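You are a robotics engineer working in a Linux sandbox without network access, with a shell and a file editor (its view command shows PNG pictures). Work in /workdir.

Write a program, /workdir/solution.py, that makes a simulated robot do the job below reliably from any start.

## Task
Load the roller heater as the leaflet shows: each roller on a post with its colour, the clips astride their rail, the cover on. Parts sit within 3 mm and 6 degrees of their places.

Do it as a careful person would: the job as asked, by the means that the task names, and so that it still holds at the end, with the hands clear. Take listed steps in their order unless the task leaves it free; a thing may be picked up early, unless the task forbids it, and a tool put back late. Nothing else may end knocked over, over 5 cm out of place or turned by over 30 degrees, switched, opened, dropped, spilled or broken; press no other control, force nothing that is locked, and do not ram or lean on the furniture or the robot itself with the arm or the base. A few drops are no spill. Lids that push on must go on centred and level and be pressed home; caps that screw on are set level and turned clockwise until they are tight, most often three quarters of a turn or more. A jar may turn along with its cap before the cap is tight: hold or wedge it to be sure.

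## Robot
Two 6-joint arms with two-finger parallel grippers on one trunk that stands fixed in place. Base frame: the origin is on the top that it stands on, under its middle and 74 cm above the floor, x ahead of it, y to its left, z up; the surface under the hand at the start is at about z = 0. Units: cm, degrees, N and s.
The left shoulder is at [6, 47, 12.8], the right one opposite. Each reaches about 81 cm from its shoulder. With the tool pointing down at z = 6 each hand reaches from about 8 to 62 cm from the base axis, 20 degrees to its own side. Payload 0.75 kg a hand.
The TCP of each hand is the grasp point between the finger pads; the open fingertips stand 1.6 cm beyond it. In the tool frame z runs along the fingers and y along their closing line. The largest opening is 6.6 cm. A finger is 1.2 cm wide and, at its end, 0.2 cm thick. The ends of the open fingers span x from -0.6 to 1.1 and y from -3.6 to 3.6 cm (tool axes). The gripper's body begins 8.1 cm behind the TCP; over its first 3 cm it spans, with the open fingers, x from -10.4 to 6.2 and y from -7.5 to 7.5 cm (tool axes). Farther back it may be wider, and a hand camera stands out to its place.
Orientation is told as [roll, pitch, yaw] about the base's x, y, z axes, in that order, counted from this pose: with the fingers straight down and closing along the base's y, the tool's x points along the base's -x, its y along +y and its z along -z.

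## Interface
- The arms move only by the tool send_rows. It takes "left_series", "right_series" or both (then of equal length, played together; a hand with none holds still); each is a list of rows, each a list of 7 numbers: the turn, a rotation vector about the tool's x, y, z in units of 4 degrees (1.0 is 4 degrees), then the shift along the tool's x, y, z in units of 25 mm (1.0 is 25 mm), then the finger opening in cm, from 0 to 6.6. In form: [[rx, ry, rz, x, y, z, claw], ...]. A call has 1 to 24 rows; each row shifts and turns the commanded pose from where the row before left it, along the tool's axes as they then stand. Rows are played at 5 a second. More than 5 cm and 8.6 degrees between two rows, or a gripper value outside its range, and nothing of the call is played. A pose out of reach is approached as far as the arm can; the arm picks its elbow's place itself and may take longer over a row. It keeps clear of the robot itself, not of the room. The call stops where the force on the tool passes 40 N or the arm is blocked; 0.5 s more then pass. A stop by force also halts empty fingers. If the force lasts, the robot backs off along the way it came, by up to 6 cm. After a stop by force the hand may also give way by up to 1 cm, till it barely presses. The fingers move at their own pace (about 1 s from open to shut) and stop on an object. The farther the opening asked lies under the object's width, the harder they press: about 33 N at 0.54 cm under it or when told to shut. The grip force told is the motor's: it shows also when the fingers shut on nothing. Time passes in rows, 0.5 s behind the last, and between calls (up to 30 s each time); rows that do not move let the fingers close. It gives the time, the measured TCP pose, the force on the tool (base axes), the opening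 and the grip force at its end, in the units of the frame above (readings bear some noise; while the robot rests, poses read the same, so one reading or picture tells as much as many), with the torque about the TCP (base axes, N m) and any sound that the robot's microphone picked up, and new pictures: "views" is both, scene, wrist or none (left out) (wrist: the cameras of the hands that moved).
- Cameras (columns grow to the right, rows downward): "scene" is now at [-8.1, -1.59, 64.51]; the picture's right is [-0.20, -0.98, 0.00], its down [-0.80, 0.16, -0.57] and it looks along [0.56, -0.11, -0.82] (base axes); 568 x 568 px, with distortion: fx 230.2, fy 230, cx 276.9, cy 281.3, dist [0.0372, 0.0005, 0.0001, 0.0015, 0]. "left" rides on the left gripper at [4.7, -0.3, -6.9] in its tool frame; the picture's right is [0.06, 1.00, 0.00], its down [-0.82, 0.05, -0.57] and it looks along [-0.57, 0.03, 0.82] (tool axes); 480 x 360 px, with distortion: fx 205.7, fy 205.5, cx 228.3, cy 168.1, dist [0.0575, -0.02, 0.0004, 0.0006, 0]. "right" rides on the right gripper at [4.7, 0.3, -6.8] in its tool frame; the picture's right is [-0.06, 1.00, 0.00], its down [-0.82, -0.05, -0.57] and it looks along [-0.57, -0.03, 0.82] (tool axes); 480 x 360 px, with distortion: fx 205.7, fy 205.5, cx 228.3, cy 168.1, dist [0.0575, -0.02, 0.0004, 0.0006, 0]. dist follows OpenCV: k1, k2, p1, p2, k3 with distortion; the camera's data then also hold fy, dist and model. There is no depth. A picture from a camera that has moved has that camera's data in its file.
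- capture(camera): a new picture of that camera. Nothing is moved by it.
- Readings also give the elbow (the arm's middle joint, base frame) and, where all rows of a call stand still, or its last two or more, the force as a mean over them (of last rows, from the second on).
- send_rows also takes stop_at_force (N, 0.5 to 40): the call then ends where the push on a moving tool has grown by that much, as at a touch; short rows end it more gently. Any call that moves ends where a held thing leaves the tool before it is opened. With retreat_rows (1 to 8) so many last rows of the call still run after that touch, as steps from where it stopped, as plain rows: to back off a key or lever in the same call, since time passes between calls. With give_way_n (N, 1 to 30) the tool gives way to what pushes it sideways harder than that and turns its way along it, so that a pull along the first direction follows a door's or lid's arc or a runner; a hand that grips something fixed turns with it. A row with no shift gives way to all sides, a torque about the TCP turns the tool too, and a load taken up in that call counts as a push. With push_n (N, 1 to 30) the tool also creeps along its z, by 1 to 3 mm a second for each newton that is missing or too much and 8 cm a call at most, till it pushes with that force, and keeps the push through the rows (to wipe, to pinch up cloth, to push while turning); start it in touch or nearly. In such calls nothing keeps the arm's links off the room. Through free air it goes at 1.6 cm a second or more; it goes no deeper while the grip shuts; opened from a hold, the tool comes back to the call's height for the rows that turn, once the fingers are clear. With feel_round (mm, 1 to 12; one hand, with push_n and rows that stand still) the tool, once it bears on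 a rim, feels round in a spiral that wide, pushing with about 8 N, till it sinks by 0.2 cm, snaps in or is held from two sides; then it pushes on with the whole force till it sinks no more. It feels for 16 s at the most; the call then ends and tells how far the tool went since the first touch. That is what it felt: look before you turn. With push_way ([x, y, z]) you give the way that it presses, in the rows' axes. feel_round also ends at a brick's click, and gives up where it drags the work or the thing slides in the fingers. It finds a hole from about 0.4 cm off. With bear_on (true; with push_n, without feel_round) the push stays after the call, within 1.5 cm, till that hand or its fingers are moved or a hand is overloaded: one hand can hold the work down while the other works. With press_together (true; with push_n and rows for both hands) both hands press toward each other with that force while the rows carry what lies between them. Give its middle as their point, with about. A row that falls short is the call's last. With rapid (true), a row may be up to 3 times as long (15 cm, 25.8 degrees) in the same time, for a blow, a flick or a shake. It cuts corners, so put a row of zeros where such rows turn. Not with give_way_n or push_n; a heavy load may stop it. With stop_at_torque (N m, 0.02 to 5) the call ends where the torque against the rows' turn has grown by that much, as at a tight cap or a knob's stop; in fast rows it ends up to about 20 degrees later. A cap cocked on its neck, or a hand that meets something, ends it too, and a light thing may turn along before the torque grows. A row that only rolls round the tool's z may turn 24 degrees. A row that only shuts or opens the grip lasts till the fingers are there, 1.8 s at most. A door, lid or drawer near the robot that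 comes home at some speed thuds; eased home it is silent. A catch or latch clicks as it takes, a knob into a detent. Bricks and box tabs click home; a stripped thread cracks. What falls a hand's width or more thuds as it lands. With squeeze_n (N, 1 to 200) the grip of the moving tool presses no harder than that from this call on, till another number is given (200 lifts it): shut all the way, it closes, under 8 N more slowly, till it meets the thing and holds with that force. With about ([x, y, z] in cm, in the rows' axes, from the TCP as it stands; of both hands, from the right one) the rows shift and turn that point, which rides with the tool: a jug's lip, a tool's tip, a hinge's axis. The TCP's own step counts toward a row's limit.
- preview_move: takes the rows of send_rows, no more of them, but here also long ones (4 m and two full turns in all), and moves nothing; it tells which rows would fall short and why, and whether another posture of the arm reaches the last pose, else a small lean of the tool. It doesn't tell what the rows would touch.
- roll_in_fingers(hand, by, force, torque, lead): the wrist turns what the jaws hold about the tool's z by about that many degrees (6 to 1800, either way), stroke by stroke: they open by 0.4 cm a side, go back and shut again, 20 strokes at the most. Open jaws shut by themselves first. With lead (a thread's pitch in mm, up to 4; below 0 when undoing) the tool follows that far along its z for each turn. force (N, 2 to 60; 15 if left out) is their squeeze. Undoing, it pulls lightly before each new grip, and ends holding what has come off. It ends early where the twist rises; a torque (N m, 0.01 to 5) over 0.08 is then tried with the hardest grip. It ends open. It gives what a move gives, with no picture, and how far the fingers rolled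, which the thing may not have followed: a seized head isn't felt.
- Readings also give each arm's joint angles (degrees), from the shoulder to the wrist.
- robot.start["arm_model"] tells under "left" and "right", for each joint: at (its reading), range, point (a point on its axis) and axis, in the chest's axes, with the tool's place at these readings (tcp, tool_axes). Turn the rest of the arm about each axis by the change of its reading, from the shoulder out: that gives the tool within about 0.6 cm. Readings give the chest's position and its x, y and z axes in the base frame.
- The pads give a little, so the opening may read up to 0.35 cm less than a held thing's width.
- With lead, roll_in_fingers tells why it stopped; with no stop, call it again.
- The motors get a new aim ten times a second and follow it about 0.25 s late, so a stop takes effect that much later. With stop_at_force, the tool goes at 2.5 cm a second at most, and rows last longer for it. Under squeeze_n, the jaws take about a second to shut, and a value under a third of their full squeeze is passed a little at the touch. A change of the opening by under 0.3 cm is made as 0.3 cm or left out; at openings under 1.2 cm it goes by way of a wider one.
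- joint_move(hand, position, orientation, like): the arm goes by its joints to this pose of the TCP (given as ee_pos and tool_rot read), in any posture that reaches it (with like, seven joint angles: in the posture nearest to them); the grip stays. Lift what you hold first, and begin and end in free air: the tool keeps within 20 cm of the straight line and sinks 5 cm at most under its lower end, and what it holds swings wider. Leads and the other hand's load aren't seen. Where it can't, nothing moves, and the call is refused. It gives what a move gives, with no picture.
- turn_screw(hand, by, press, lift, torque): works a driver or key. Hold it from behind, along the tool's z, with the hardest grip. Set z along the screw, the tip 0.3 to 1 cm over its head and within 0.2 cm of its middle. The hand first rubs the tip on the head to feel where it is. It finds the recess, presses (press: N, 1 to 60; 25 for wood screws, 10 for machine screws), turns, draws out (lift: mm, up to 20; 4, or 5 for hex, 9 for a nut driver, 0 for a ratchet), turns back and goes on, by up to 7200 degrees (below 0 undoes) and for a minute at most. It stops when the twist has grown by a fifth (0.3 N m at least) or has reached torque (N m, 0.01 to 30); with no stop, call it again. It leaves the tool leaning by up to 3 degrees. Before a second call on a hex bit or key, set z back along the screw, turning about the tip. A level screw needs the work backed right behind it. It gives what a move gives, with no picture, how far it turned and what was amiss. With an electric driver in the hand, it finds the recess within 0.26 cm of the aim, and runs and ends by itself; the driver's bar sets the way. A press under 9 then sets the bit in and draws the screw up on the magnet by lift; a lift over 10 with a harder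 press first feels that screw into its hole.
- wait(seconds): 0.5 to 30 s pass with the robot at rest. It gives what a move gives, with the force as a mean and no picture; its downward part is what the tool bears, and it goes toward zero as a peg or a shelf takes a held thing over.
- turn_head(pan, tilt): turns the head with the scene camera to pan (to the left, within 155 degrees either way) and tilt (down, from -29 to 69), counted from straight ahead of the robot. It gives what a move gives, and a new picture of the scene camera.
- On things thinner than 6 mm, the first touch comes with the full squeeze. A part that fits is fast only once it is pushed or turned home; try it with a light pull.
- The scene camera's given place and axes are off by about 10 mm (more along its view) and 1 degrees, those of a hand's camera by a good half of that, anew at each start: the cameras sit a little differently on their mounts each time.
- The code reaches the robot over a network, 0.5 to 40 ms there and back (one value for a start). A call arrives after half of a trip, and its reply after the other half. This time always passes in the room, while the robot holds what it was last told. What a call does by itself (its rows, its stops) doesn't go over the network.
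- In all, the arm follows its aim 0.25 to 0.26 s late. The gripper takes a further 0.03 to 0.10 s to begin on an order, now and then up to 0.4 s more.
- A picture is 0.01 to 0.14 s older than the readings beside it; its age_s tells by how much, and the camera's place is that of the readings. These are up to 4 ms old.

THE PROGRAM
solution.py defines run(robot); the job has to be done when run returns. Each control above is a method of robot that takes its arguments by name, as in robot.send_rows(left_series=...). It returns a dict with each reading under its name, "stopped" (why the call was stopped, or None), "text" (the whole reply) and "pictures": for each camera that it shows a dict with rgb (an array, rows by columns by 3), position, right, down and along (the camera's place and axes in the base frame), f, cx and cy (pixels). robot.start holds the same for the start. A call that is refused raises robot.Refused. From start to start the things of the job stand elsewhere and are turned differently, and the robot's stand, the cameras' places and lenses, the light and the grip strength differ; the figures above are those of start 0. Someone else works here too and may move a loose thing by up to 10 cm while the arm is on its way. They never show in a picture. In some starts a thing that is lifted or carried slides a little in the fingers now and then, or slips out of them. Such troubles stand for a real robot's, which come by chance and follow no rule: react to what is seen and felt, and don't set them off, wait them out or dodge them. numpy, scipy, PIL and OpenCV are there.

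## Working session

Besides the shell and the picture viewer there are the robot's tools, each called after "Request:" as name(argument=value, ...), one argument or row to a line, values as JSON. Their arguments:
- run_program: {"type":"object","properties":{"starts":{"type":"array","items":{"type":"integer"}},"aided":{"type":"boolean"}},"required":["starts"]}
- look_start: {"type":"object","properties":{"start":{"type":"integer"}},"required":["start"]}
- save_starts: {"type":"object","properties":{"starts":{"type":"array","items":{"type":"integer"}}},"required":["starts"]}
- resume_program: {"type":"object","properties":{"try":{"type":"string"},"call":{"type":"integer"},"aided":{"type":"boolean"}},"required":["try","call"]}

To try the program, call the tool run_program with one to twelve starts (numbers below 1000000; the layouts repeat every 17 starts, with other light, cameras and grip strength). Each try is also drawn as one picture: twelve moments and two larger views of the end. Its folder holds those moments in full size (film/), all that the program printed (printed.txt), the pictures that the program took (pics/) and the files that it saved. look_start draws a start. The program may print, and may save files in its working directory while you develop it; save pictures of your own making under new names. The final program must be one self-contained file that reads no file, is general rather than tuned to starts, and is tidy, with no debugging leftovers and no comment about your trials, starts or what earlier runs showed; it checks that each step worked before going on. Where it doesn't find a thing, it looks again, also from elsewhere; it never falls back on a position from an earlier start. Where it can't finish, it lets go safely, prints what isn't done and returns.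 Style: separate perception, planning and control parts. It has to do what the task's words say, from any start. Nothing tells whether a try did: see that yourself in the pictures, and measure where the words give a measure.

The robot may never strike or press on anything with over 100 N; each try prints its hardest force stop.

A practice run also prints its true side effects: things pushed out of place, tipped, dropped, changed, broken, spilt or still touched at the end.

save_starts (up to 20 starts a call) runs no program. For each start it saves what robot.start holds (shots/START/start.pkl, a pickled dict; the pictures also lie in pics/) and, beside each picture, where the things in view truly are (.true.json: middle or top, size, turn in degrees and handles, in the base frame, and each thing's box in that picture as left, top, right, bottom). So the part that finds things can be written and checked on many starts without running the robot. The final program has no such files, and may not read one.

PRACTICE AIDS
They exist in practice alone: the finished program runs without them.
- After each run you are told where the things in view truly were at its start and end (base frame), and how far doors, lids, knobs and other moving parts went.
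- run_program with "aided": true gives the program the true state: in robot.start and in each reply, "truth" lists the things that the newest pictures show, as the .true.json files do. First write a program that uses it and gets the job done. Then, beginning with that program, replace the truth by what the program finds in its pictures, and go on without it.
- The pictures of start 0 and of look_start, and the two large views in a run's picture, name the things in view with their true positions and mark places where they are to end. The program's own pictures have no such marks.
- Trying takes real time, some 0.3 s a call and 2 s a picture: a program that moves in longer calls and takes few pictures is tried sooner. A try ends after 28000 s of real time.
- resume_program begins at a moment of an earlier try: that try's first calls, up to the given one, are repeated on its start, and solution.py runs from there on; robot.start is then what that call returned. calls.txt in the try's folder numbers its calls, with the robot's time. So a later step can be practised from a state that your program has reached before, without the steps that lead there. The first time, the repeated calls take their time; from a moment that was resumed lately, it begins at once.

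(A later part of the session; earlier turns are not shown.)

Request:
run_program(
  starts=[149,150,151,152,153,154,155,156,157,158,159,160],
)

```text
start 149: the program ran to its end; ended at 976 s after 750 calls; force stops 1, the hardest at 40 N; side effects: none; picture: runs/050_start149/film.png
truly, at the start (base frame, cm): roller heater middle [32.7, 0.8, 4.8], turned 148.0 degrees; large roller middle [46.1, 33.2, 3.7], turned -39.0 degrees; large roller middle [40.3, 22.5, 3.7], turned 7.0 degrees; large roller middle [32.8, 29.0, 3.7], turned -90.0 degrees; large roller middle [26.3, 36.5, 3.7], turned -90.0 degrees; medium roller middle [49.4, 26.3, 3.7], turned 44.0 degrees; medium roller middle [35.8, 37.0, 3.7], turned -90.0 degrees; medium roller middle [24.3, 18.0, 3.7], turned -179.0 degrees; small roller middle [40.8, 40.3, 3.7], turned -95.0 degrees; small roller middle [47.0, 18.6, 3.7], turned 167.0 degrees; small roller middle [23.3, 26.2, 3.7], turned -173.0 degrees; roller clip middle [25.7, -26.4, 2.5], turned -2.0 degrees; roller clip middle [33.3, -21.5, 2.5], turned 4.0 degrees; roller clip middle [26.9, -33.9, 2.5], turned -94.0 degrees; roller clip middle [23.9, -42.9, 2.5], turned -45.0 degrees; clear roller cover middle [43.4, -32.5, 5.7], turned -90.0 degrees
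truly, at the end (base frame, cm): roller heater middle [32.3, 0.9, 4.8], turned 148.0 degrees; large roller middle [30.6, -2.2, 8.1], turned -48.0 degrees; large roller middle [26.4, 0.4, 8.1], turned -79.0 degrees; large roller middle [39.1, -7.4, 8.1], turned 132.0 degrees; large roller middle [34.8, -4.8, 8.1], turned -179.0 degrees; medium roller middle [40.1, 0.5, 8.1], turned 9.0 degrees; medium roller middle [36.8, 2.6, 8.1], turned -174.0 degrees; medium roller middle [43.3, -1.4, 8.1], turned 179.0 degrees; small roller middle [33.9, 4.4, 8.1], turned -125.0 degrees; small roller middle [28.6, 7.6, 8.1], turned 143.0 degrees; small roller middle [31.2, 6.0, 8.1], turned 157.0 degrees; roller clip middle [25.8, 10.2, 6.9], turned -32.0 degrees; roller clip middle [33.3, -21.5, 2.5], turned 4.0 degrees; roller clip middle [26.9, -33.9, 2.5], turned -94.0 degrees; roller clip middle [24.3, 8.0, 7.8], turned -33.0 degrees; clear roller cover middle [43.4, -32.5, 5.7], turned -90.0 degrees
calls 750 | 589 SETBACK a clip has moved | 677 SETBACK the right arm stopped short: stopped in row 13 (right hand): the force on the  | 690 SETBACK the fingers did not get down to the clip | 703 SETBACK the fingers missed the clip | 715 SETBACK the fingers did not get down to the clip | 725 SETBACK the fingers did not get down to the clip | 736 SETBACK the fingers did not get down to the clip | 746 SETBACK the fingers did not get down to the clip

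start 150: the program ran to its end; ended at 1260 s after 1041 calls; force stops 6, the hardest at 40 N; side effects: none; picture: runs/050_start150/film.png
truly, at the start (base frame, cm): roller heater middle [32.8, -2.8, 4.8], turned -2.0 degrees; large roller middle [46.3, 33.7, 3.7], turned 19.0 degrees; large roller middle [40.1, 23.0, 3.7], turned 22.0 degrees; large roller middle [38.6, 11.7, 3.1], turned -163.0 degrees; large roller middle [26.3, 36.5, 3.7], turned -90.0 degrees; medium roller middle [46.4, 25.7, 3.7], turned 14.0 degrees; medium roller middle [35.8, 37.0, 3.7], turned -90.0 degrees; medium roller middle [33.0, 11.8, 3.1], turned -91.0 degrees; small roller middle [46.4, 18.0, 3.7], turned -173.0 degrees; small roller middle [39.8, 30.0, 3.7], turned -90.0 degrees; small roller middle [32.7, 21.2, 3.7], turned -90.0 degrees; roller clip middle [23.6, -22.9, 2.5], turned 165.0 degrees; roller clip middle [32.7, -21.6, 2.5], turned -151.0 degrees; roller clip middle [26.8, -35.5, 2.5], turned -90.0 degrees; roller clip middle [24.3, -39.8, 2.5], turned 144.0 degrees; clear roller cover middle [43.4, -32.5, 5.7], turned -90.0 degrees
truly, at the end (base frame, cm): roller heater middle [33.4, -2.6, 4.8], turned -1.0 degrees; large roller middle [33.2, 0.9, 8.1], turned -71.0 degrees; large roller middle [38.2, 0.8, 8.1], turned 56.0 degrees; large roller middle [28.3, 0.9, 8.1], turned -151.0 degrees; large roller middle [23.3, 1.1, 8.1], turned -151.0 degrees; medium roller middle [22.7, -6.2, 8.1], turned -1.0 degrees; medium roller middle [30.3, -6.3, 8.1], turned -121.0 degrees; medium roller middle [26.5, -6.3, 8.1], turned -80.0 degrees; small roller middle [36.8, -6.5, 8.1], turned 179.0 degrees; small roller middle [40.0, -6.5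, 8.1], turned -122.0 degrees; small roller middle [33.7, -6.4, 8.1], turned -61.0 degrees; roller clip middle [43.9, 1.7, 6.9], turned -1.0 degrees; roller clip middle [43.7, -7.2, 7.0], turned 179.0 degrees; roller clip middle [43.7, -4.3, 6.9], turned -1.0 degrees; roller clip middle [43.8, -1.2, 6.9], turned -1.0 degrees; clear roller cover middle [33.3, -2.7, 9.4], turned -1.0 degrees
calls 1041 | 413 SETBACK the left arm stopped short: stopped in row 1 (left hand): the force on the too | 422 SETBACK a clip has moved | 634 SETBACK the right arm stopped short: stopped (right hand): the force on the tool passe | 652 SETBACK the right arm stopped short: stopped in row 21 (right hand): the force on the  | 672 SETBACK the right arm stopped short: stopped in row 7 (right hand): the force on the t | 700 SETBACK the clip has shifted in the hand | 767 SETBACK the left arm stopped short: stopped (left hand): the force on the tool passed  | 906 SETBACK the right arm stopped short: stopped (right hand): the force on the tool passe | 1001 SETBACK a cover has moved

start 151: the program ran to its end; ended at 743 s after 662 calls; force stops 0; side effects: none; picture: runs/050_start151/film.png
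truly, at the start (base frame, cm): roller heater middle [29.2, -0.3, 4.8], turned -91.0 degrees; large roller middle [47.0, 38.6, 3.7], turned 67.0 degrees; large roller middle [41.8, 13.5, 3.1], turned 60.0 degrees; large roller middle [32.8, 29.0, 3.7], turned -90.0 degrees; large roller middle [26.3, 36.5, 3.7], turned -90.0 degrees; medium roller middle [47.9, 31.4, 3.7], turned -173.0 degrees; medium roller middle [35.8, 37.0, 3.7], turned -90.0 degrees; medium roller middle [27.7, 28.4, 3.7], turned 161.0 degrees; small roller middle [47.1, 20.8, 3.7], turned -90.0 degrees; small roller middle [41.1, 34.3, 3.7], turned -129.0 degrees; small roller middle [24.7, 21.3, 3.7], turned 133.0 degrees; roller clip middle [23.4, -20.8, 2.5], turned 63.0 degrees; roller clip middle [30.9, -24.0, 2.5], turned -105.0 degrees; roller clip middle [26.8, -35.5, 2.5], turned -90.0 degrees; roller clip middle [26.8, -41.5, 2.5], turned -90.0 degrees; clear roller cover middle [43.4, -32.5, 5.7], turned -90.0 degrees
truly, at the end (base frame, cm): roller heater middle [29.1, -0.3, 4.8], turned -91.0 degrees; large roller middle [32.5, -5.2, 8.1], turned -12.0 degrees; large roller middle [32.7, 4.8, 8.1], turned 6.0 degrees; large roller middle [32.6, -0.2, 8.1], turned -119.0 degrees; large roller middle [32.8, 9.9, 8.1], turned -89.0 degrees; medium roller middle [25.5, 6.5, 8.1], turned 137.0 degrees; medium roller middle [25.5, 10.3, 8.1], turned -76.0 degrees; medium roller middle [25.4, 2.7, 8.1], turned -178.0 degrees; small roller middle [25.2, -7.0, 8.1], turned -138.0 degrees; small roller middle [25.2, -3.8, 8.1], turned 143.0 degrees; small roller middle [25.3, -0.7, 8.1], turned 103.0 degrees; roller clip middle [27.4, -10.7, 6.9], turned 89.0 degrees; roller clip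 middle [24.5, -10.6, 7.0], turned -92.0 degrees; roller clip middle [33.5, -10.8, 6.9], turned -91.0 degrees; roller clip middle [30.5, -10.7, 6.9], turned -91.0 degrees; clear roller cover middle [29.1, -0.3, 9.4], turned -91.0 degrees
calls 662 | 481 SETBACK a clip has moved

start 152: the program ran to its end; ended at 1709 s after 1382 calls; force stops 0; side effects: none; picture: runs/050_start152/film.png
truly, at the start (base frame, cm): roller heater middle [30.2, -9.8, 4.8], turned -93.0 degrees; large roller middle [43.5, 24.3, 3.7], turned 24.0 degrees; large roller middle [40.6, 8.5, 3.7], turned 5.0 degrees; large roller middle [31.6, 16.4, 3.7], turned 72.0 degrees; large roller middle [26.3, 26.5, 3.7], turned -90.0 degrees; medium roller middle [24.5, 21.4, 3.7], turned 117.0 degrees; medium roller middle [35.8, 27.0, 3.7], turned -90.0 degrees; medium roller middle [23.7, 15.1, 3.7], turned -77.0 degrees; small roller middle [49.6, 9.2, 3.7], turned 80.0 degrees; small roller middle [42.0, 15.9, 3.7], turned 147.0 degrees; small roller middle [35.9, 11.3, 3.7], turned 165.0 degrees; roller clip middle [32.0, -35.7, 2.5], turned 108.0 degrees; roller clip middle [32.0, -40.7, 2.5], turned -94.0 degrees; roller clip middle [25.2, -47.6, 2.5], turned 111.0 degrees; roller clip middle [24.5, -53.3, 2.5], turned -77.0 degrees; clear roller cover middle [42.7, -42.3, 5.7], turned -93.0 degrees
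truly, at the end (base frame, cm): roller heater middle [29.5, -10.2, 4.8], turned -97.0 degrees; large roller middle [33.0, -10.5, 8.1], turned -14.0 degrees; large roller middle [32.3, -15.4, 8.1], turned -8.0 degrees; large roller middle [33.6, -5.5, 8.1], turned 83.0 degrees; large roller middle [34.3, -0.5, 8.1], turned -77.0 degrees; medium roller middle [26.1, -6.7, 8.1], turned 126.0 degrees; medium roller middle [27.1, 0.8, 8.1], turned -68.0 degrees; medium roller middle [26.6, -3.0, 8.1], turned -116.0 degrees; small roller middle [25.6, -10.2, 8.1], turned -23.0 degrees; small roller middle [25.3, -13.2, 8.1], turned 112.0 degrees; small roller middle [24.8, -16.4, 8.1], turned 173.0 degrees; roller clip middle [26.8, -20.3, 6.9], turned 83.0 degrees; roller clip middle [32.7, -21.1, 6.9], turned -97.0 degrees; roller clip middle [29.7, -20.7, 7.0], turned 81.0 degrees; roller clip middle [23.6, -19.9, 7.5], turned 83.0 degrees; clear roller cover middle [29.5, -10.2, 9.4], turned -98.0 degrees
calls 1382 | 477 SETBACK a clip has moved

start 153: the program ran to its end; ended at 898 s after 750 calls; force stops 0; side effects: none; picture: runs/050_start153/film.png
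truly, at the start (base frame, cm): roller heater middle [23.9, -9.5, 4.8], turned 87.0 degrees; large roller middle [48.6, 26.2, 3.7], turned 151.0 degrees; large roller middle [38.9, 1.2, 3.1], turned -33.0 degrees; large roller middle [32.8, 19.0, 3.7], turned -90.0 degrees; large roller middle [26.3, 26.5, 3.7], turned -90.0 degrees; medium roller middle [47.5, 16.0, 3.7], turned 78.0 degrees; medium roller middle [35.8, 27.0, 3.7], turned -90.0 degrees; medium roller middle [28.5, 11.0, 3.7], turned 177.0 degrees; small roller middle [39.6, 22.2, 3.7], turned -90.0 degrees; small roller middle [26.9, 21.9, 3.7], turned -180.0 degrees; small roller middle [28.1, 17.5, 3.7], turned -15.0 degrees; roller clip middle [29.8, -33.5, 2.5], turned -94.0 degrees; roller clip middle [30.5, -39.8, 2.5], turned 21.0 degrees; roller clip middle [26.8, -45.5, 2.5], turned -90.0 degrees; roller clip middle [26.8, -51.5, 2.5], turned -90.0 degrees; clear roller cover middle [43.4, -42.5, 5.7], turned -90.0 degrees
truly, at the end (base frame, cm): roller heater middle [23.8, -9.3, 4.8], turned 88.0 degrees; large roller middle [20.5, -4.3, 8.1], turned 98.0 degrees; large roller middle [19.8, -19.3, 8.1], turned -65.0 degrees; large roller middle [20.3, -9.4, 8.1], turned -143.0 degrees; large roller middle [20.1, -14.3, 8.1], turned -103.0 degrees; medium roller middle [27.1, -20.0, 8.1], turned 13.0 degrees; medium roller middle [27.3, -16.2, 8.1], turned -173.0 degrees; medium roller middle [27.4, -12.4, 8.1], turned 164.0 degrees; small roller middle [27.6, -9.0, 8.1], turned -100.0 degrees; small roller middle [27.7, -5.8, 8.1], turned 178.0 degrees; small roller middle [27.8, -2.7, 8.1], turned -62.0 degrees; roller clip middle [25.8, 1.0, 6.9], turned -93.0 degrees; roller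 clip middle [22.7, 1.2, 6.9], turned -93.0 degrees; roller clip middle [28.7, 0.9, 6.9], turned -92.0 degrees; roller clip middle [19.8, 1.3, 7.0], turned -92.0 degrees; clear roller cover middle [23.7, -9.3, 9.4], turned -92.0 degrees
calls 750 |

start 154: the program ran to its end; ended at 1095 s after 902 calls; force stops 0; side effects: none; picture: runs/050_start154/film.png
truly, at the start (base frame, cm): roller heater middle [21.5, -6.7, 4.8], turned 179.0 degrees; large roller middle [36.7, 34.7, 3.7], turned 126.0 degrees; large roller middle [34.8, 16.0, 3.7], turned -90.0 degrees; large roller middle [24.4, 24.4, 3.7], turned -171.0 degrees; large roller middle [21.3, 31.5, 3.7], turned -90.0 degrees; medium roller middle [41.2, 20.2, 3.7], turned -139.0 degrees; medium roller middle [30.8, 32.0, 3.7], turned -90.0 degrees; medium roller middle [23.7, 17.9, 3.7], turned 125.0 degrees; small roller middle [39.6, 14.7, 3.7], turned -39.0 degrees; small roller middle [37.8, 26.1, 3.7], turned 30.0 degrees; small roller middle [22.7, 9.3, 3.1], turned 76.0 degrees; roller clip middle [20.2, -31.0, 2.5], turned -142.0 degrees; roller clip middle [25.6, -35.8, 2.5], turned -45.0 degrees; roller clip middle [21.8, -40.5, 2.5], turned -90.0 degrees; roller clip middle [21.8, -46.5, 2.5], turned -90.0 degrees; clear roller cover middle [38.4, -37.5, 5.7], turned -90.0 degrees
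truly, at the end (base frame, cm): roller heater middle [21.2, -6.5, 4.8], turned 179.0 degrees; large roller middle [16.4, -9.9, 8.1], turned 86.0 degrees; large roller middle [31.3, -10.0, 8.1], turned -129.0 degrees; large roller middle [21.4, -9.9, 8.1], turned 162.0 degrees; large roller middle [26.4, -10.0, 8.1], turned -103.0 degrees; medium roller middle [28.1, -2.7, 8.1], turned -102.0 degrees; medium roller middle [24.3, -2.6, 8.1], turned -151.0 degrees; medium roller middle [31.8, -2.8, 8.1], turned 86.0 degrees; small roller middle [20.8, -2.7, 8.1], turned -9.0 degrees; small roller middle [17.7, -2.7, 8.1], turned 20.0 degrees; small roller middle [14.5, -2.6, 8.1], turned 134.0 degrees; roller clip middle [10.8, -5.0, 6.9], turned 180.0 degrees; roller clip middle [10.8, -7.9, 6.9], turned 0.0 degrees; roller clip middle [10.9, -1.8, 7.0], turned 0.0 degrees; roller clip middle [10.8, -10.8, 6.9], turned 0.0 degrees; clear roller cover middle [21.3, -6.4, 9.4], turned 179.0 degrees
calls 902 | 727 SETBACK a clip has moved | 794 SETBACK a clip has moved

start 155: the program ran to its end; ended at 846 s after 747 calls; force stops 1, the hardest at 40 N; side effects: none; picture: runs/050_start155/film.png
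truly, at the start (base frame, cm): roller heater middle [23.7, -7.7, 4.8], turned -155.0 degrees; large roller middle [43.0, 20.6, 3.7], turned 174.0 degrees; large roller middle [33.0, 15.5, 3.7], turned -94.0 degrees; large roller middle [25.3, 23.3, 3.7], turned 107.0 degrees; large roller middle [21.3, 31.5, 3.7], turned -90.0 degrees; medium roller middle [41.7, 26.0, 3.7], turned 83.0 degrees; medium roller middle [30.8, 32.0, 3.7], turned -90.0 degrees; medium roller middle [33.1, 8.5, 3.1], turned 4.0 degrees; small roller middle [42.1, 15.8, 3.7], turned -90.0 degrees; small roller middle [31.6, 25.2, 3.7], turned -169.0 degrees; small roller middle [25.1, 8.9, 3.1], turned 72.0 degrees; roller clip middle [26.7, -31.6, 2.5], turned -125.0 degrees; roller clip middle [25.1, -25.4, 2.5], turned 135.0 degrees; roller clip middle [21.8, -40.5, 2.5], turned -90.0 degrees; roller clip middle [21.8, -46.5, 2.5], turned -90.0 degrees; clear roller cover middle [38.4, -37.5, 5.7], turned -90.0 degrees
truly, at the end (base frame, cm): roller heater middle [23.5, -7.7, 4.8], turned -155.0 degrees; large roller middle [29.7, -8.7, 8.1], turned 146.0 degrees; large roller middle [20.6, -12.9, 8.1], turned -110.0 degrees; large roller middle [25.1, -10.8, 8.1], turned 71.0 degrees; large roller middle [34.2, -6.6, 8.1], turned -105.0 degrees; medium roller middle [31.6, 0.1, 8.1], turned 36.0 degrees; medium roller middle [24.7, -3.0, 8.1], turned -113.0 degrees; medium roller middle [28.1, -1.4, 8.1], turned -70.0 degrees; small roller middle [18.7, -5.7, 8.1], turned -174.0 degrees; small roller middle [15.9, -7.0, 8.1], turned 115.0 degrees; small roller middle [21.5, -4.4, 8.1], turned 4.0 degrees; roller clip middle [13.4, -10.6, 6.9], turned 25.0 degrees; roller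 clip middle [12.2, -7.9, 6.9], turned -156.0 degrees; roller clip middle [14.6, -13.3, 6.9], turned 24.0 degrees; roller clip middle [15.9, -16.0, 6.9], turned 25.0 degrees; clear roller cover middle [23.5, -7.6, 9.4], turned -156.0 degrees
calls 747 | 426 SETBACK a clip has moved | 537 SETBACK a clip has moved | 668 SETBACK a clip has moved | 709 SETBACK the right arm stopped short: stopped (right hand): the force on the tool passe

start 156: the program ran to its end; ended at 1242 s after 940 calls; force stops 0; side effects: none; picture: runs/050_start156/film.png
truly, at the start (base frame, cm): roller heater middle [28.3, -3.4, 4.8], turned 165.0 degrees; large roller middle [46.7, 39.6, 3.7], turned -176.0 degrees; large roller middle [39.8, 21.0, 3.7], turned -90.0 degrees; large roller middle [34.1, 19.9, 3.7], turned -67.0 degrees; large roller middle [26.3, 36.5, 3.7], turned -90.0 degrees; medium roller middle [26.5, 30.6, 3.7], turned -104.0 degrees; medium roller middle [35.8, 37.0, 3.7], turned -90.0 degrees; medium roller middle [24.0, 24.2, 3.7], turned -59.0 degrees; small roller middle [48.0, 24.2, 3.7], turned 74.0 degrees; small roller middle [41.4, 39.8, 3.7], turned 180.0 degrees; small roller middle [37.4, 11.4, 3.1], turned 135.0 degrees; roller clip middle [24.3, -26.9, 2.5], turned 29.0 degrees; roller clip middle [30.4, -25.5, 2.5], turned -29.0 degrees; roller clip middle [26.1, -37.4, 2.5], turned -106.0 degrees; roller clip middle [23.0, -44.4, 2.5], turned -140.0 degrees; clear roller cover middle [42.3, -33.2, 5.7], turned -93.0 degrees
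truly, at the end (base frame, cm): roller heater middle [28.3, -3.4, 4.8], turned 165.0 degrees; large roller middle [37.3, -9.5, 8.1], turned -81.0 degrees; large roller middle [22.7, -5.5, 8.1], turned -89.0 degrees; large roller middle [27.6, -6.9, 8.1], turned -133.0 degrees; large roller middle [32.5, -8.2, 8.1], turned 109.0 degrees; medium roller middle [35.9, -1.6, 8.1], turned -76.0 degrees; medium roller middle [39.6, -2.5, 8.1], turned -132.0 degrees; medium roller middle [32.2, -0.6, 8.1], turned -52.0 degrees; small roller middle [22.8, 2.0, 8.1], turned 60.0 degrees; small roller middle [25.8, 1.2, 8.1], turned 136.0 degrees; small roller middle [28.8, 0.3, 8.1], turned 172.0 degrees; roller clip middle [18.7, 0.8, 6.9], turned -15.0 degrees; roller clip middle [17.9, -2.1, 6.9], turned -16.0 degrees; roller clip middle [19.5, 3.7, 6.9], turned -14.0 degrees; roller clip middle [17.1, -5.1, 6.9], turned 165.0 degrees; clear roller cover middle [28.3, -3.5, 9.4], turned 165.0 degrees
calls 940 | 100 SETBACK a large purple roller is not where it was | 103 SETBACK the left arm stopped short: out of reach | 441 SETBACK the heater is not where it was

start 157: the program ran to its end; ended at 917 s after 782 calls; force stops 0; side effects: none; picture: runs/050_start157/film.png
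truly, at the start (base frame, cm): roller heater middle [26.2, -2.2, 4.8], turned -8.0 degrees; large roller middle [46.3, 37.0, 3.7], turned -90.0 degrees; large roller middle [38.7, 23.3, 3.7], turned -136.0 degrees; large roller middle [32.6, 26.3, 3.7], turned 5.0 degrees; large roller middle [26.3, 36.5, 3.7], turned -90.0 degrees; medium roller middle [46.9, 31.8, 3.7], turned 138.0 degrees; medium roller middle [35.8, 37.0, 3.7], turned -90.0 degrees; medium roller middle [26.3, 21.0, 3.7], turned -90.0 degrees; small roller middle [49.6, 20.1, 3.7], turned -39.0 degrees; small roller middle [40.9, 35.7, 3.7], turned 107.0 degrees; small roller middle [27.4, 28.9, 3.7], turned 151.0 degrees; roller clip middle [37.8, -16.8, 1.9], turned 109.0 degrees; roller clip middle [30.0, -25.6, 2.5], turned -95.0 degrees; roller clip middle [25.8, -38.2, 2.5], turned -92.0 degrees; roller clip middle [25.6, -44.2, 2.5], turned -92.0 degrees; clear roller cover middle [42.5, -35.7, 5.7], turned -92.0 degrees
truly, at the end (base frame, cm): roller heater middle [28.8, 6.0, 4.8], turned -5.0 degrees; large roller middle [33.9, 9.0, 8.1], turned -75.0 degrees; large roller middle [18.9, 10.4, 8.1], turned 168.0 degrees; large roller middle [23.9, 10.0, 8.1], turned 20.0 degrees; large roller middle [28.9, 9.5, 8.1], turned -136.0 degrees; medium roller middle [21.6, 2.8, 8.1], turned 173.0 degrees; medium roller middle [17.8, 3.2, 8.1], turned -176.0 degrees; medium roller middle [25.4, 2.5, 8.1], turned -114.0 degrees; small roller middle [35.1, 1.6, 8.1], turned -54.0 degrees; small roller middle [32.0, 1.8, 8.1], turned 84.0 degrees; small roller middle [28.9, 2.1, 8.1], turned -173.0 degrees; roller clip middle [39.6, 9.4, 7.0], turned 175.0 degrees; roller clip middle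 [38.7, 0.6, 6.9], turned -5.0 degrees; roller clip middle [39.3, 6.5, 6.9], turned -6.0 degrees; roller clip middle [39.0, 3.6, 7.1], turned -5.0 degrees; clear roller cover middle [28.7, 6.0, 9.4], turned 175.0 degrees
calls 782 | 30 SETBACK the views of the heater disagree | 499 SETBACK a clip has moved | 503 SETBACK a clip has moved

start 158: the program ran to its end; ended at 798 s after 704 calls; force stops 0; side effects: none; picture: runs/050_start158/film.png
truly, at the start (base frame, cm): roller heater middle [30.5, -0.4, 4.8], turned 142.0 degrees; large roller middle [46.6, 29.3, 3.7], turned -163.0 degrees; large roller middle [40.6, 18.5, 3.7], turned -40.0 degrees; large roller middle [35.6, 28.5, 3.7], turned 129.0 degrees; large roller middle [26.3, 36.5, 3.7], turned -90.0 degrees; medium roller middle [40.2, 39.9, 3.7], turned -172.0 degrees; medium roller middle [35.8, 37.0, 3.7], turned -90.0 degrees; medium roller middle [34.9, 18.7, 3.7], turned -162.0 degrees; small roller middle [49.2, 40.4, 3.7], turned -45.0 degrees; small roller middle [45.1, 34.8, 3.7], turned 17.0 degrees; small roller middle [28.5, 28.3, 3.7], turned 5.0 degrees; roller clip middle [23.6, -21.7, 2.5], turned 146.0 degrees; roller clip middle [32.0, -28.0, 2.5], turned 133.0 degrees; roller clip middle [26.4, -34.6, 2.5], turned -91.0 degrees; roller clip middle [26.2, -40.6, 2.5], turned -91.0 degrees; clear roller cover middle [43.0, -31.9, 5.7], turned -91.0 degrees
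truly, at the end (base frame, cm): roller heater middle [30.4, -0.3, 4.8], turned 142.0 degrees; large roller middle [28.5, -3.2, 8.1], turned -170.0 degrees; large roller middle [24.6, -0.1, 8.1], turned -106.0 degrees; large roller middle [32.4, -6.2, 8.1], turned 91.0 degrees; large roller middle [36.3, -9.3, 8.1], turned -119.0 degrees; medium roller middle [38.2, -1.5, 8.1], turned 159.0 degrees; medium roller middle [35.2, 0.8, 8.1], turned 171.0 degrees; medium roller middle [41.2, -3.9, 8.1], turned 169.0 degrees; small roller middle [27.4, 6.8, 8.1], turned -113.0 degrees; small roller middle [32.4, 2.9, 8.1], turned 28.0 degrees; small roller middle [30.0, 4.9, 8.1], turned -33.0 degrees; roller clip middle [25.0, 9.6, 6.9], turned 143.0 degrees; roller clip middle [19.5, 2.7, 7.0], turned 141.0 degrees; roller clip middle [23.2, 7.3, 6.9], turned -38.0 degrees; roller clip middle [21.3, 4.9, 6.9], turned -38.0 degrees; clear roller cover middle [30.5, -0.2, 9.4], turned -38.0 degrees
calls 704 | 553 SETBACK a clip has moved

start 159: the program ran to its end; ended at 716 s after 660 calls; force stops 0; side effects: none; picture: runs/050_start159/film.png
truly, at the start (base frame, cm): roller heater middle [26.2, -0.1, 4.8], turned 174.0 degrees; large roller middle [47.2, 28.8, 3.7], turned -174.0 degrees; large roller middle [33.1, 24.1, 3.7], turned -1.0 degrees; large roller middle [26.0, 26.6, 3.7], turned -134.0 degrees; large roller middle [26.3, 36.5, 3.7], turned -90.0 degrees; medium roller middle [40.8, 34.2, 3.7], turned -76.0 degrees; medium roller middle [35.8, 37.0, 3.7], turned -90.0 degrees; medium roller middle [31.6, 12.3, 3.1], turned 83.0 degrees; small roller middle [47.0, 18.3, 3.7], turned -179.0 degrees; small roller middle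 [42.7, 26.6, 3.7], turned 2.0 degrees; small roller middle [33.0, 18.6, 3.7], turned 67.0 degrees; roller clip middle [28.4, -14.6, 1.9], turned 43.0 degrees; roller clip middle [31.9, -22.4, 2.5], turned 177.0 degrees; roller clip middle [25.7, -32.1, 2.5], turned 75.0 degrees; roller clip middle [24.1, -39.0, 2.5], turned -5.0 degrees; clear roller cover middle [42.4, -33.8, 5.7], turned -94.0 degrees
truly, at the end (base frame, cm): roller heater middle [26.2, -0.1, 4.8], turned 174.0 degrees; large roller middle [21.1, -3.0, 8.1], turned 130.0 degrees; large roller middle [31.0, -4.0, 8.1], turned 24.0 degrees; large roller middle [26.0, -3.5, 8.1], turned 180.0 degrees; large roller middle [36.0, -4.5, 8.1], turned -155.0 degrees; medium roller middle [29.6, 3.4, 8.1], turned -101.0 degrees; medium roller middle [37.2, 2.6, 8.1], turned -176.0 degrees; medium roller middle [33.4, 3.0, 8.1], turned 158.0 degrees; small roller middle [19.9, 4.3, 8.1], turned 175.0 degrees; small roller middle [23.0, 4.1, 8.1], turned -12.0 degrees; small roller middle [26.1, 3.7, 8.1], turned 101.0 degrees; roller clip middle [15.7, -0.4, 7.0], turned -6.0 degrees; roller clip middle [15.5, -3.4, 7.0], turned 173.0 degrees; roller clip middle [16.3, 5.4, 6.9], turned 174.0 degrees; roller clip middle [16.0, 2.4, 7.0], turned -6.0 degrees; clear roller cover middle [26.2, -0.1, 9.4], turned 174.0 degrees
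calls 660 |

start 160: the program ran to its end; ended at 795 s after 723 calls; force stops 0; side effects: none; picture: runs/050_start160/film.png
truly, at the start (base frame, cm): roller heater middle [27.7, 0.2, 4.8], turned -84.0 degrees; large roller middle [48.0, 21.5, 3.7], turned -150.0 degrees; large roller middle [35.0, 27.0, 3.7], turned 174.0 degrees; large roller middle [28.7, 29.4, 3.7], turned -159.0 degrees; large roller middle [26.3, 36.5, 3.7], turned -90.0 degrees; medium roller middle [47.4, 29.0, 3.7], turned -157.0 degrees; medium roller middle [35.8, 37.0, 3.7], turned -90.0 degrees; medium roller middle [26.3, 21.0, 3.7], turned -90.0 degrees; small roller middle [41.5, 35.3, 3.7], turned -111.0 degrees; small roller middle [47.2, 37.6, 3.7], turned -49.0 degrees; small roller middle [35.1, 20.5, 3.7], turned 86.0 degrees; roller clip middle [23.7, -21.7, 2.5], turned 87.0 degrees; roller clip middle [29.9, -29.6, 2.5], turned 167.0 degrees; roller clip middle [26.8, -35.5, 2.5], turned -90.0 degrees; roller clip middle [26.8, -41.5, 2.5], turned -90.0 degrees; clear roller cover middle [43.4, -32.5, 5.7], turned -90.0 degrees
truly, at the end (base frame, cm): roller heater middle [27.7, 0.2, 4.8], turned -84.0 degrees; large roller middle [31.6, -4.2, 8.1], turned 147.0 degrees; large roller middle [30.6, 5.8, 8.1], turned 160.0 degrees; large roller middle [30.2, 10.7, 8.1], turned -166.0 degrees; large roller middle [31.1, 0.8, 8.1], turned -72.0 degrees; medium roller middle [23.3, 6.6, 8.1], turned 139.0 degrees; medium roller middle [23.6, 2.8, 8.1], turned -76.0 degrees; medium roller middle [22.9, 10.4, 8.1], turned -36.0 degrees; small roller middle [24.3, -3.8, 8.1], turned 143.0 degrees; small roller middle [24.6, -6.9, 8.1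], turned -115.0 degrees; small roller middle [23.9, -0.6, 8.1], turned 76.0 degrees; roller clip middle [33.1, -9.7, 6.9], turned 95.0 degrees; roller clip middle [30.3, -10.0, 6.9], turned 96.0 degrees; roller clip middle [27.3, -10.3, 6.9], turned -84.0 degrees; roller clip middle [24.3, -10.5, 7.0], turned -85.0 degrees; clear roller cover middle [27.6, 0.3, 9.4], turned -84.0 degrees
calls 723 | 555 SETBACK a clip has moved | 608 SETBACK a clip has moved
```

```bash
cd /workdir && cat dev/t.sh dev/tx.sh tmp/seen.py && python3 tmp/seen.py 050 | head -120
```

```text
#!/bin/bash
# t.sh run from to
awk -v a=${2:-0} -v b=${3:-99999} '$1>=a && $1<=b' /workdir/runs/$1/trace.txt | sed 's/  */ /g; s/ sd \[.*//; s/-0\.0\([] ]\)/0\1/g; s/ 0\.\([0-9]\)/ .\1/g; s/\[0\./[./g; s/-0\./-./g' | cut -c1-150
#!/bin/bash
# tx.sh run [grep -E pattern]: compact experiment trace
sed 's/  */ /g; s/ sd \[.*//; s/-0\.0\([] ]\)/0\1/g; s/ 0\.\([0-9]\)/ .\1/g; s/\[0\./[./g; s/-0\./-./g' /workdir/runs/$1/trace.txt | grep -E "${2:-.}" | cut -c1-200
import glob,re,sys,numpy as np
N=r'(-?[\d.]+)'
for f in sorted(sum((glob.glob('runs/%s*/trace.txt'%p) for p in sys.argv[1:]),[])):
    print('==',f.split('/')[1]); seen=[]; slide=None; hist=[]; pitch=side=None
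    for l in open(f):
        m=re.search(r"PLAN .*'clip', 'held'.*pitch (\d+)",l)
        if m: pitch=m[1]
        m=re.search(r'sidestep \[\S+ (\S+)',l)
        if m: side=m[1]
        m=re.search(r'pressed to .* max (\d+)',l)
        if m: hist.append(m[1])
        m=re.search(r'SEEN (1[0-3]) (None|\[%s %s \S+\]\[%s %s %s\] eye \[%s %s \S+\])'%((N,)*7),l)
        if m: seen.append('None' if m[2]=='None' else '(%s|y%s z%s e%s,%s)'%(m[3],m[6],m[7],m[8],m[9]))
        m=re.search(r'^\s*(\d+)\s+SITS (1[0-3]) \[%s %s \S+\]\[%s %s %s\] n \d felt (\S+)'%((N,)*5),l)
        if m:
            s='%s s%s p%s a%s F%s felt%s => z%s y%s x%s t%s,%s  %s'%(m[1],m[2],pitch,side,'/'.join(hist[-3:-1]),m[8],m[7],m[6],m[5],m[3],m[4],''.join(seen))
            print(re.sub(r'(?<!\d)0\.','.',s).replace('-.0,','0,').replace('-.0)','0)')); seen=[]
== 050_start149
586 s10 p24 a-.14 F9/10 felt-.19 => z-.09 y.07 x.00 t-.6,-.0  (.1|y.07 z-.03 e.0,-.4)(.2|y.07 z.03 e-.7,-.1)
657 s11 p16 a-.07 F15/20 felt.5 => z.54 y-.16 x-.02 t-7.0,1.1  (-6.2|y-.25 z.78 e.0,-.4)(-6.1|y-.13 z.61 e.7,-.1)
684 s11 p16 a-.07 F15/20 feltNone => z1.04 y.28 x-.04 t-1.0,1.3  (-.8|y.13 z1.34 e.0,-.4)(.1|y.34 z1.09 e.7,-.1)
696 s11 p16 a-.07 F15/20 feltNone => z.97 y.19 x-.21 t.8,-4.0  (-.1|y.06 z1.27 e.0,-.4)(1.3|y.15 z1.15 e.7,-.1)
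710 s11 p16 a-.07 F15/20 feltNone => z.90 y.23 x-.08 t-.1,-.7  (.5|y.09 z1.26 e.0,-.5)(1.1|y.22 z1.07 e.7,-.1)
720 s11 p16 a-.07 F15/20 feltNone => z.74 y.26 x-.08 t-.3,-.4  (-.1|y.13 z.89 e.1,-.4)(.9|y.33 z.94 e.7,-.1)
731 s11 p16 a-.07 F15/20 feltNone => z.82 y.21 x.01 t-.7,-3.7  (-.7|y.19 z.91 e.0,-.4)(-.1|y.20 z.91 e.8,-.1)
741 s11 p16 a-.07 F15/20 feltNone => z.99 y-.09 x.06 t-.4,-3.7  (-1.0|y.15 z.83 e.0,-.4)(-.6|y-.25 z.97 e.7,-.1)
== 050_start150
480 s13 p16 a.07 F11/19 felt.48 => z.57 y-.13 x-.04 t-2.1,1.3  (-1.2|y-.12 z.68 e0,-.4)(-3.4|y-.19 z.54 e-.6,0)
582 s13 p16 a-.14 F10/17 felt-.14 => z-.03 y-.00 x.03 t-1.0,-1.4  (-.6|y-.03 z.07 e0,-.4)(-1.2|y-.01 z-.01 e.6,-.3)
641 s12 p16 a.07 F17/21 feltNone => z.31 y.36 x-.00 t10.6,.5  (9.1|y.17 z.68 e0,-.3)(11.0|y.36 z.40 e-.7,-.1)
659 s12 p16 a.07 F17/21 feltNone => z.08 y.30 x.04 t13.6,-.1  (14.8|y.22 z.53 e0,-.3)(13.8|y.25 z.23 e-.7,-.1)
679 s12 p16 a.07 F17/21 feltNone => z.22 y.22 x.05 t11.5,-1.1  (1.7|y-.15 z.66 e0,-.3)(13.8|y.17 z.25 e-.7,-.1)
774 s12 p24 a-.07 F13/6 feltNone => z.56 y-.04 x.06 t-.4,-1.5  (-2.1|y-.12 z.63 e.0,-.4)(1.2|y-.00 z.61 e.6,.0)
857 s12 p16 a.07 F13/13 felt-.06 => z-.33 y.15 x-.03 t-1.7,.6  (-.8|y-.02 z.44 e0,-.3)(-1.2|y.13 z-.44 e-.7,-.1)
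913 s11 p8 a.03 F18/16 feltNone => z-.08 y.05 x.00 t-.5,.6  (-1.2|y.03 z.07 e0,-.3)(-1.3|y-.02 z-.03 e-.6,.0)
993 s10 p8 a.03 F12/14 felt-.02 => z-.06 y.02 x-.02 t-3.0,1.4  (-2.8|y.00 z.01 e.0,-.3)(-3.2|y-.01 z.02 e-.5,-.3)
== 050_start151
472 s13 p0 a.02 F14/15 felt.04 => z-.04 y.07 x.01 t.0,-.0  (.2|y-.01 z.26 e0,-.3)(-.5|y.04 z.04 e.6,.0)
532 s12 p0 a.02 F7/8 felt-.03 => z-.01 y.10 x-.01 t-.3,-.0  (-.2|y.01 z.37 e0,-.3)(-1.2|y.04 z.05 e.6,.0)
583 s11 p0 a.02 F7/11 felt-.01 => z-.02 y-.01 x-.00 t-1.0,.6  (-.4|y-.05 z.24 e0,-.3)(-1.5|y-.03 z.01 e.7,.1)
631 s10 p8 a.03 F6/7 felt.11 => z.06 y.02 x.02 t-1.6,-.4  (-.3|y-.02 z.25 e0,-.3)(-2.0|y.02 z.10 e.7,.1)
== 050_start152
475 s13 p8 a.03 F16/16 felt-.02 => z-.08 y.05 x.01 t-.6,-.4  (-.4|y.04 z.06 e-.1,-.3)(-1.0|y.02 z.03 e.6,.0)
531 s12 p0 a.02 F14/28 felt.66 => z.54 y.15 x.04 t-.5,-1.6  (-.1|y.06 z.89 e0,-.2)(.4|y.21 z.67 e.6,.1)
616 s12 p0 a-.05 F14/29 felt.69 => z.55 y.17 x.06 t-.3,-1.7  (1.4|y.13 z.93 e0,-.2)(-.0|y.18 z.67 e.6,.1)
692 s12 p0 a-.12 F14/14 felt-.1 => z-.03 y.11 x.00 t-1.9,-1.5  (-.4|y.09 z.39 e-.1,-.2)(-2.6|y.07 z.03 e.6,.1)
741 s11 p8 a.03 F8/8 felt-.05 => z-.12 y.11 x.02 t-1.1,-1.2  (-.2|y.02 z.29 e-.1,-.3)(-.9|y.11 z-.04 e.6,.1)
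813 s10 p8 a.03 F18/27 felt.7 => z.67 y.25 x.06 t2.6,-1.6  (1.8|y.15 z.99 e-.1,-.3)(2.1|y.23 z.81 e.6,.1)
889 s10 p8 a-.04 F20/26 felt.59 => z.45 y-.06 x.05 t2.1,-1.3  (2.1|y-.14 z.78 e-.1,-.3)(1.6|y-.07 z.61 e.6,.1)
964 s10 p8 a.03 F17/28 felt.26 => z.33 y.12 x.08 t1.0,-1.6  (-.3|y-.03 z.73 e-.1,-.3)(.9|y.11 z.39 e.6,.1)
1039 s10 p8 a-.04 F21/23 felt.16 => z.15 y.01 x.09 t-.5,-1.3  (-.4|y-.11 z.65 e-.1,-.3)(-.7|y.00 z.25 e.6,.1)
1123 s10 p8 a.03 F18/26 felt.38 => z.38 y.10 x.08 t.4,-2.1  (.2|y-.01 z.77 e-.1,-.3)(.1|y.08 z.44 e.6,.1)
1201 s10 p8 a-.04 F17/24 felt.19 => z.19 y.06 x.07 t-.5,-1.2  (-.2|y-.06 z.66 e-.1,-.3)(-.9|y.04 z.30 e.6,.1)
1276 s10 p8 a-.03 F19/27 felt.33 => z.36 y.07 x.08 t-.9,-1.1  (-1.7|y-.09 z.83 e-.1,-.3)(-.9|y.07 z.47 e.6,.1)
1351 s10 p8 a-.05 F19/28 felt.65 => z.51 y-.03 x.04 t2.0,-1.5  (1.2|y-.15 z.90 e-.1,-.3)(1.6|y-.06 z.58 e.6,.1)
== 050_start153
558 s10 p0 a-.02 F11/11 felt-.05 => z-.05 y.05 x.03 t.9,-1.3  (1.5|y.06 z.08 e0,-.3)(.8|y.03 z-.04 e.5,.3)
611 s11 p8 a-.03 F13/14 felt-.06 => z-.15 y.15 x-.02 t.4,-.2  (-.0|y.01 z.15 e-.1,-.3)(.9|y.19 z-.08 e.6,.0)
664 s12 p0 a-.02 F10/10 felt-.02 => z-.09 y-.02 x.09 t-1.1,-4.2  (-1.9|y-.04 z.01 e-.1,-.3)(-.7|y-.07 z-.25 e.6,.2)
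719 s13 p0 a-.02 F16/16 felt.01 => z-.08 y.07 x.01 t-2.4,-.9  (-1.8|y.01 z.21 e-.1,-.3)(-2.0|y.10 z-.08 e.6,-.4)
== 050_start154
488 s10 p8 a-.03 F20/27 felt.61 => z.58 y-.14 x.03 t-2.9,-.7  (-3.3|y-.17 z.63 e.0,-.3)(-2.3|y-.10 z.60 e.5,.3)
577 s12 p8 a.03 F15/19 felt-.0 => z-.15 y.06 x-.01 t-.7,-.0  (.1|y-.00 z.12 e.0,-.3)(-.6|y.09 z-.24 e-.7,-.1)
633 s10 p8 a-.10 F12/27 felt.4 => z.25 y.03 x.05 t-1.0,-3.2  (-.8|y-.00 z.35 e.0,-.3)(-.8|y.06 z.31 e.5,.3)
716 s11 p0 a.02 F9/11 felt.04 => z-.04 y.18 x-.03 t.5,.3  (4.6|y.22 z.52 e.0,-.2)(-1.9|y.07 z.01 e-.6,.0)
784 s10 p0 a-.16 F11/11 felt.06 => z-.01 y.06 x.06 t-3.5,-1.1  (-4.5|y-.01 z.24 e0,-.2)(-2.2|y.09 z-.04 e.5,.3)
843 s13 p0 a-.02 F15/15 felt.04 => z-.02 y.02 x.00 t-1.2,.2  (-1.7|y-.05 z.21 e0,-.2)(-.8|y.01 z.05 e.7,-.3)
== 050_start155
475 s10 p8 a-.03 F11/11 felt-.09 => z-.10 y.01 x-.04 t-.6,.6  (1.3|y-.01 z.21 e.0,-.3)(-1.7|y-.03 z-.12 e-.6,-.2)
528 s11 p16 a-.07 F11/11 felt-.16 => z-.07 y.13 x-.02 t-.3,.7  (.1|y.01 z.34 e.0,-.3)(-1.3|y.07 z.01 e-.6,0)
584 s12 p0 a-.02 F15/28 felt.67 => z.67 y.11 x.03 t-1.6,-1.5  (-2.0|y.01 z1.08 e.0,-.2)(-2.1|y.08 z.75 e-.7,.0)
659 s12 p0 a.05 F15/16 felt-.05 => z-.03 y.10 x.03 t-.9,-.3  (-.7|y.03 z.33 e.0,-.2)(-1.5|y.06 z.00 e-.7,.0)
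716 s13 p8 a-.03 F25/12 feltNone => z-.02 y.07 x-.02 t-.3,1.1  (-.2|y-.06 z.48 e.0,-.3)(-.8|y.04 z.05 e-.6,0)
== 050_start156
739 s10 p0 a-.02 F5/7 felt.08 => z-.01 y.11 x-.05 t-.1,-.2  (-1.4|y.05 z.24 e0,-.2)(-.9|y.04 z.05 e-.6,.0)
794 s11 p8 a-.03 F12/13 felt.06 => z-.02 y.05 x.00 t-1.6,-.4  (-.1|y-.07 z.53 e0,-.3)(-2.7|y-.00 z.14 e.6,.0)
853 s12 p8 a-.03 F19/19 felt.05 => z-.06 y.09 x-.06 t-1.7,1.2  (-1.6|y-.06 z.43 e0,-.3)(-2.8|y.06 z.01 e-.6,.0)
909 s13 p16 a-.07 F7/16 felt-.04 => z-.07 y-.03 x-.01 t.1,.2  (.5|y-.11 z.15 e0,-.4)(.2|y-.06 z.03 e.7,-.3)
== 050_start157
497 s10 p16 a.07 F12/12 felt-.09 => z-.08 y.03 x-.01 t-1.2,.4  (-.1|y-.00 z.11 e-.1,-.4)(-2.0|y-.02 z-.04 e-.5,-.4)
563 s11 p16 a.07 F11/13 felt.18 => z.08 y.09 x.00 t-.1,1.0  (-.7|y-.02 z.29 e-.1,-.4)(.5|y.12 z.12 e-.7,0)
653 s12 p8 a-.03 F8/17 felt-.05 => z-.01 y.04 x-.01 t-.6,1.3  (-.6|y-.00 z.26 e0,-.3)(-2.1|y-.07 z-.13 e.7,.1)
742 s13 p8 a-.03 F17/18 felt.08 => z.04 y.00 x.03 t-2.6,-1.0  (-2.4|y-.10 z.39 e0,-.3)(-3.3|y-.04 z.07 e.6,-.3)
== 050_start158
479 s10 p16 a-.07 F6/9 felt-.05 => z-.05 y-.04 x.02 t-1.7,-1.1  (-.9|y-.06 z.08 e0,-.4)(-1.6|y-.04 z.05 e-.7,.0)
544 s11 p8 a-.03 F9/16 felt-.07 => z-.09 y.05 x.03 t-1.7,-1.7  (-1.7|y-.07 z.19 e-.1,-.3)(-.7|y.11 z-.08 e.6,-.1)
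618 s12 p0 a-.02 F7/9 felt-.1 => z-.09 y.02 x.01 t-1.4,-.7  (-1.1|y-.06 z.24 e0,-.3)(-1.6|y.02 z-.07 e.7,.2)
672 s13 p24 a-.14 F14/14 felt-.08 => z-.02 y.09 x.02 t-2.1,-1.4  (-1.8|y-.02 z.23 e-.1,-.4)(-2.3|y.07 z.04 e.6,-.2)
== 050_start159
468 s10 p0 a-.02 F8/10 felt.05 => z-.04 y-.01 x-.02 t.1,.8  (.5|y-.05 z.16 e0,-.3)(-.6|y-.03 z-.04 e-.5,-.1)
531 s11 p8 a-.03 F16/19 felt.03 => z-.03 y-.02 x.04 t-2.6,-1.4  (-1.1|y-.13 z.40 e0,-.3)(-2.4|y.00 z-.05 e.6,-.1)
583 s12 p0 a-.02 F15/15 felt.04 => z-.00 y.07 x.03 t-2.6,-.2  (-1.1|y.05 z.31 e0,-.2)(-3.0|y.05 z.06 e.6,.1)
630 s13 p0 a-.02 F7/8 felt.0 => z-.01 y.02 x.03 t-2.1,-.4  (-1.7|y-.04 z.30 e0,-.2)(-2.1|y-.03 z.08 e.6,-.3)
== 050_start160
502 s13 p0 a.02 F16/16 felt-.05 => z-.04 y-.05 x-.02 t-1.6,.3  (-1.6|y-.05 z.06 e0,-.3)(-1.3|y-.06 z.10 e.7,0)
553 s12 p8 a.03 F9/10 felt-.09 => z-.05 y.10 x-.04 t-.5,.9  (-.7|y-.01 z.21 e0,-.3)(-.9|y.10 z.05 e.7,0)
606 s11 p0 a.02 F10/12 felt-.0 => z.02 y.20 x.03 t.9,-.1  (8.0|y.35 z.58 e0,-.3)(-1.9|y.05 z.03 e.7,0)
661 s10 p8 a.03 F19/20 felt.02 => z.01 y.03 x-.00 t-3.1,.5  (-1.8|y-.03 z.32 e0,-.3)(-3.3|y.01 z.14 e.7,0)
```

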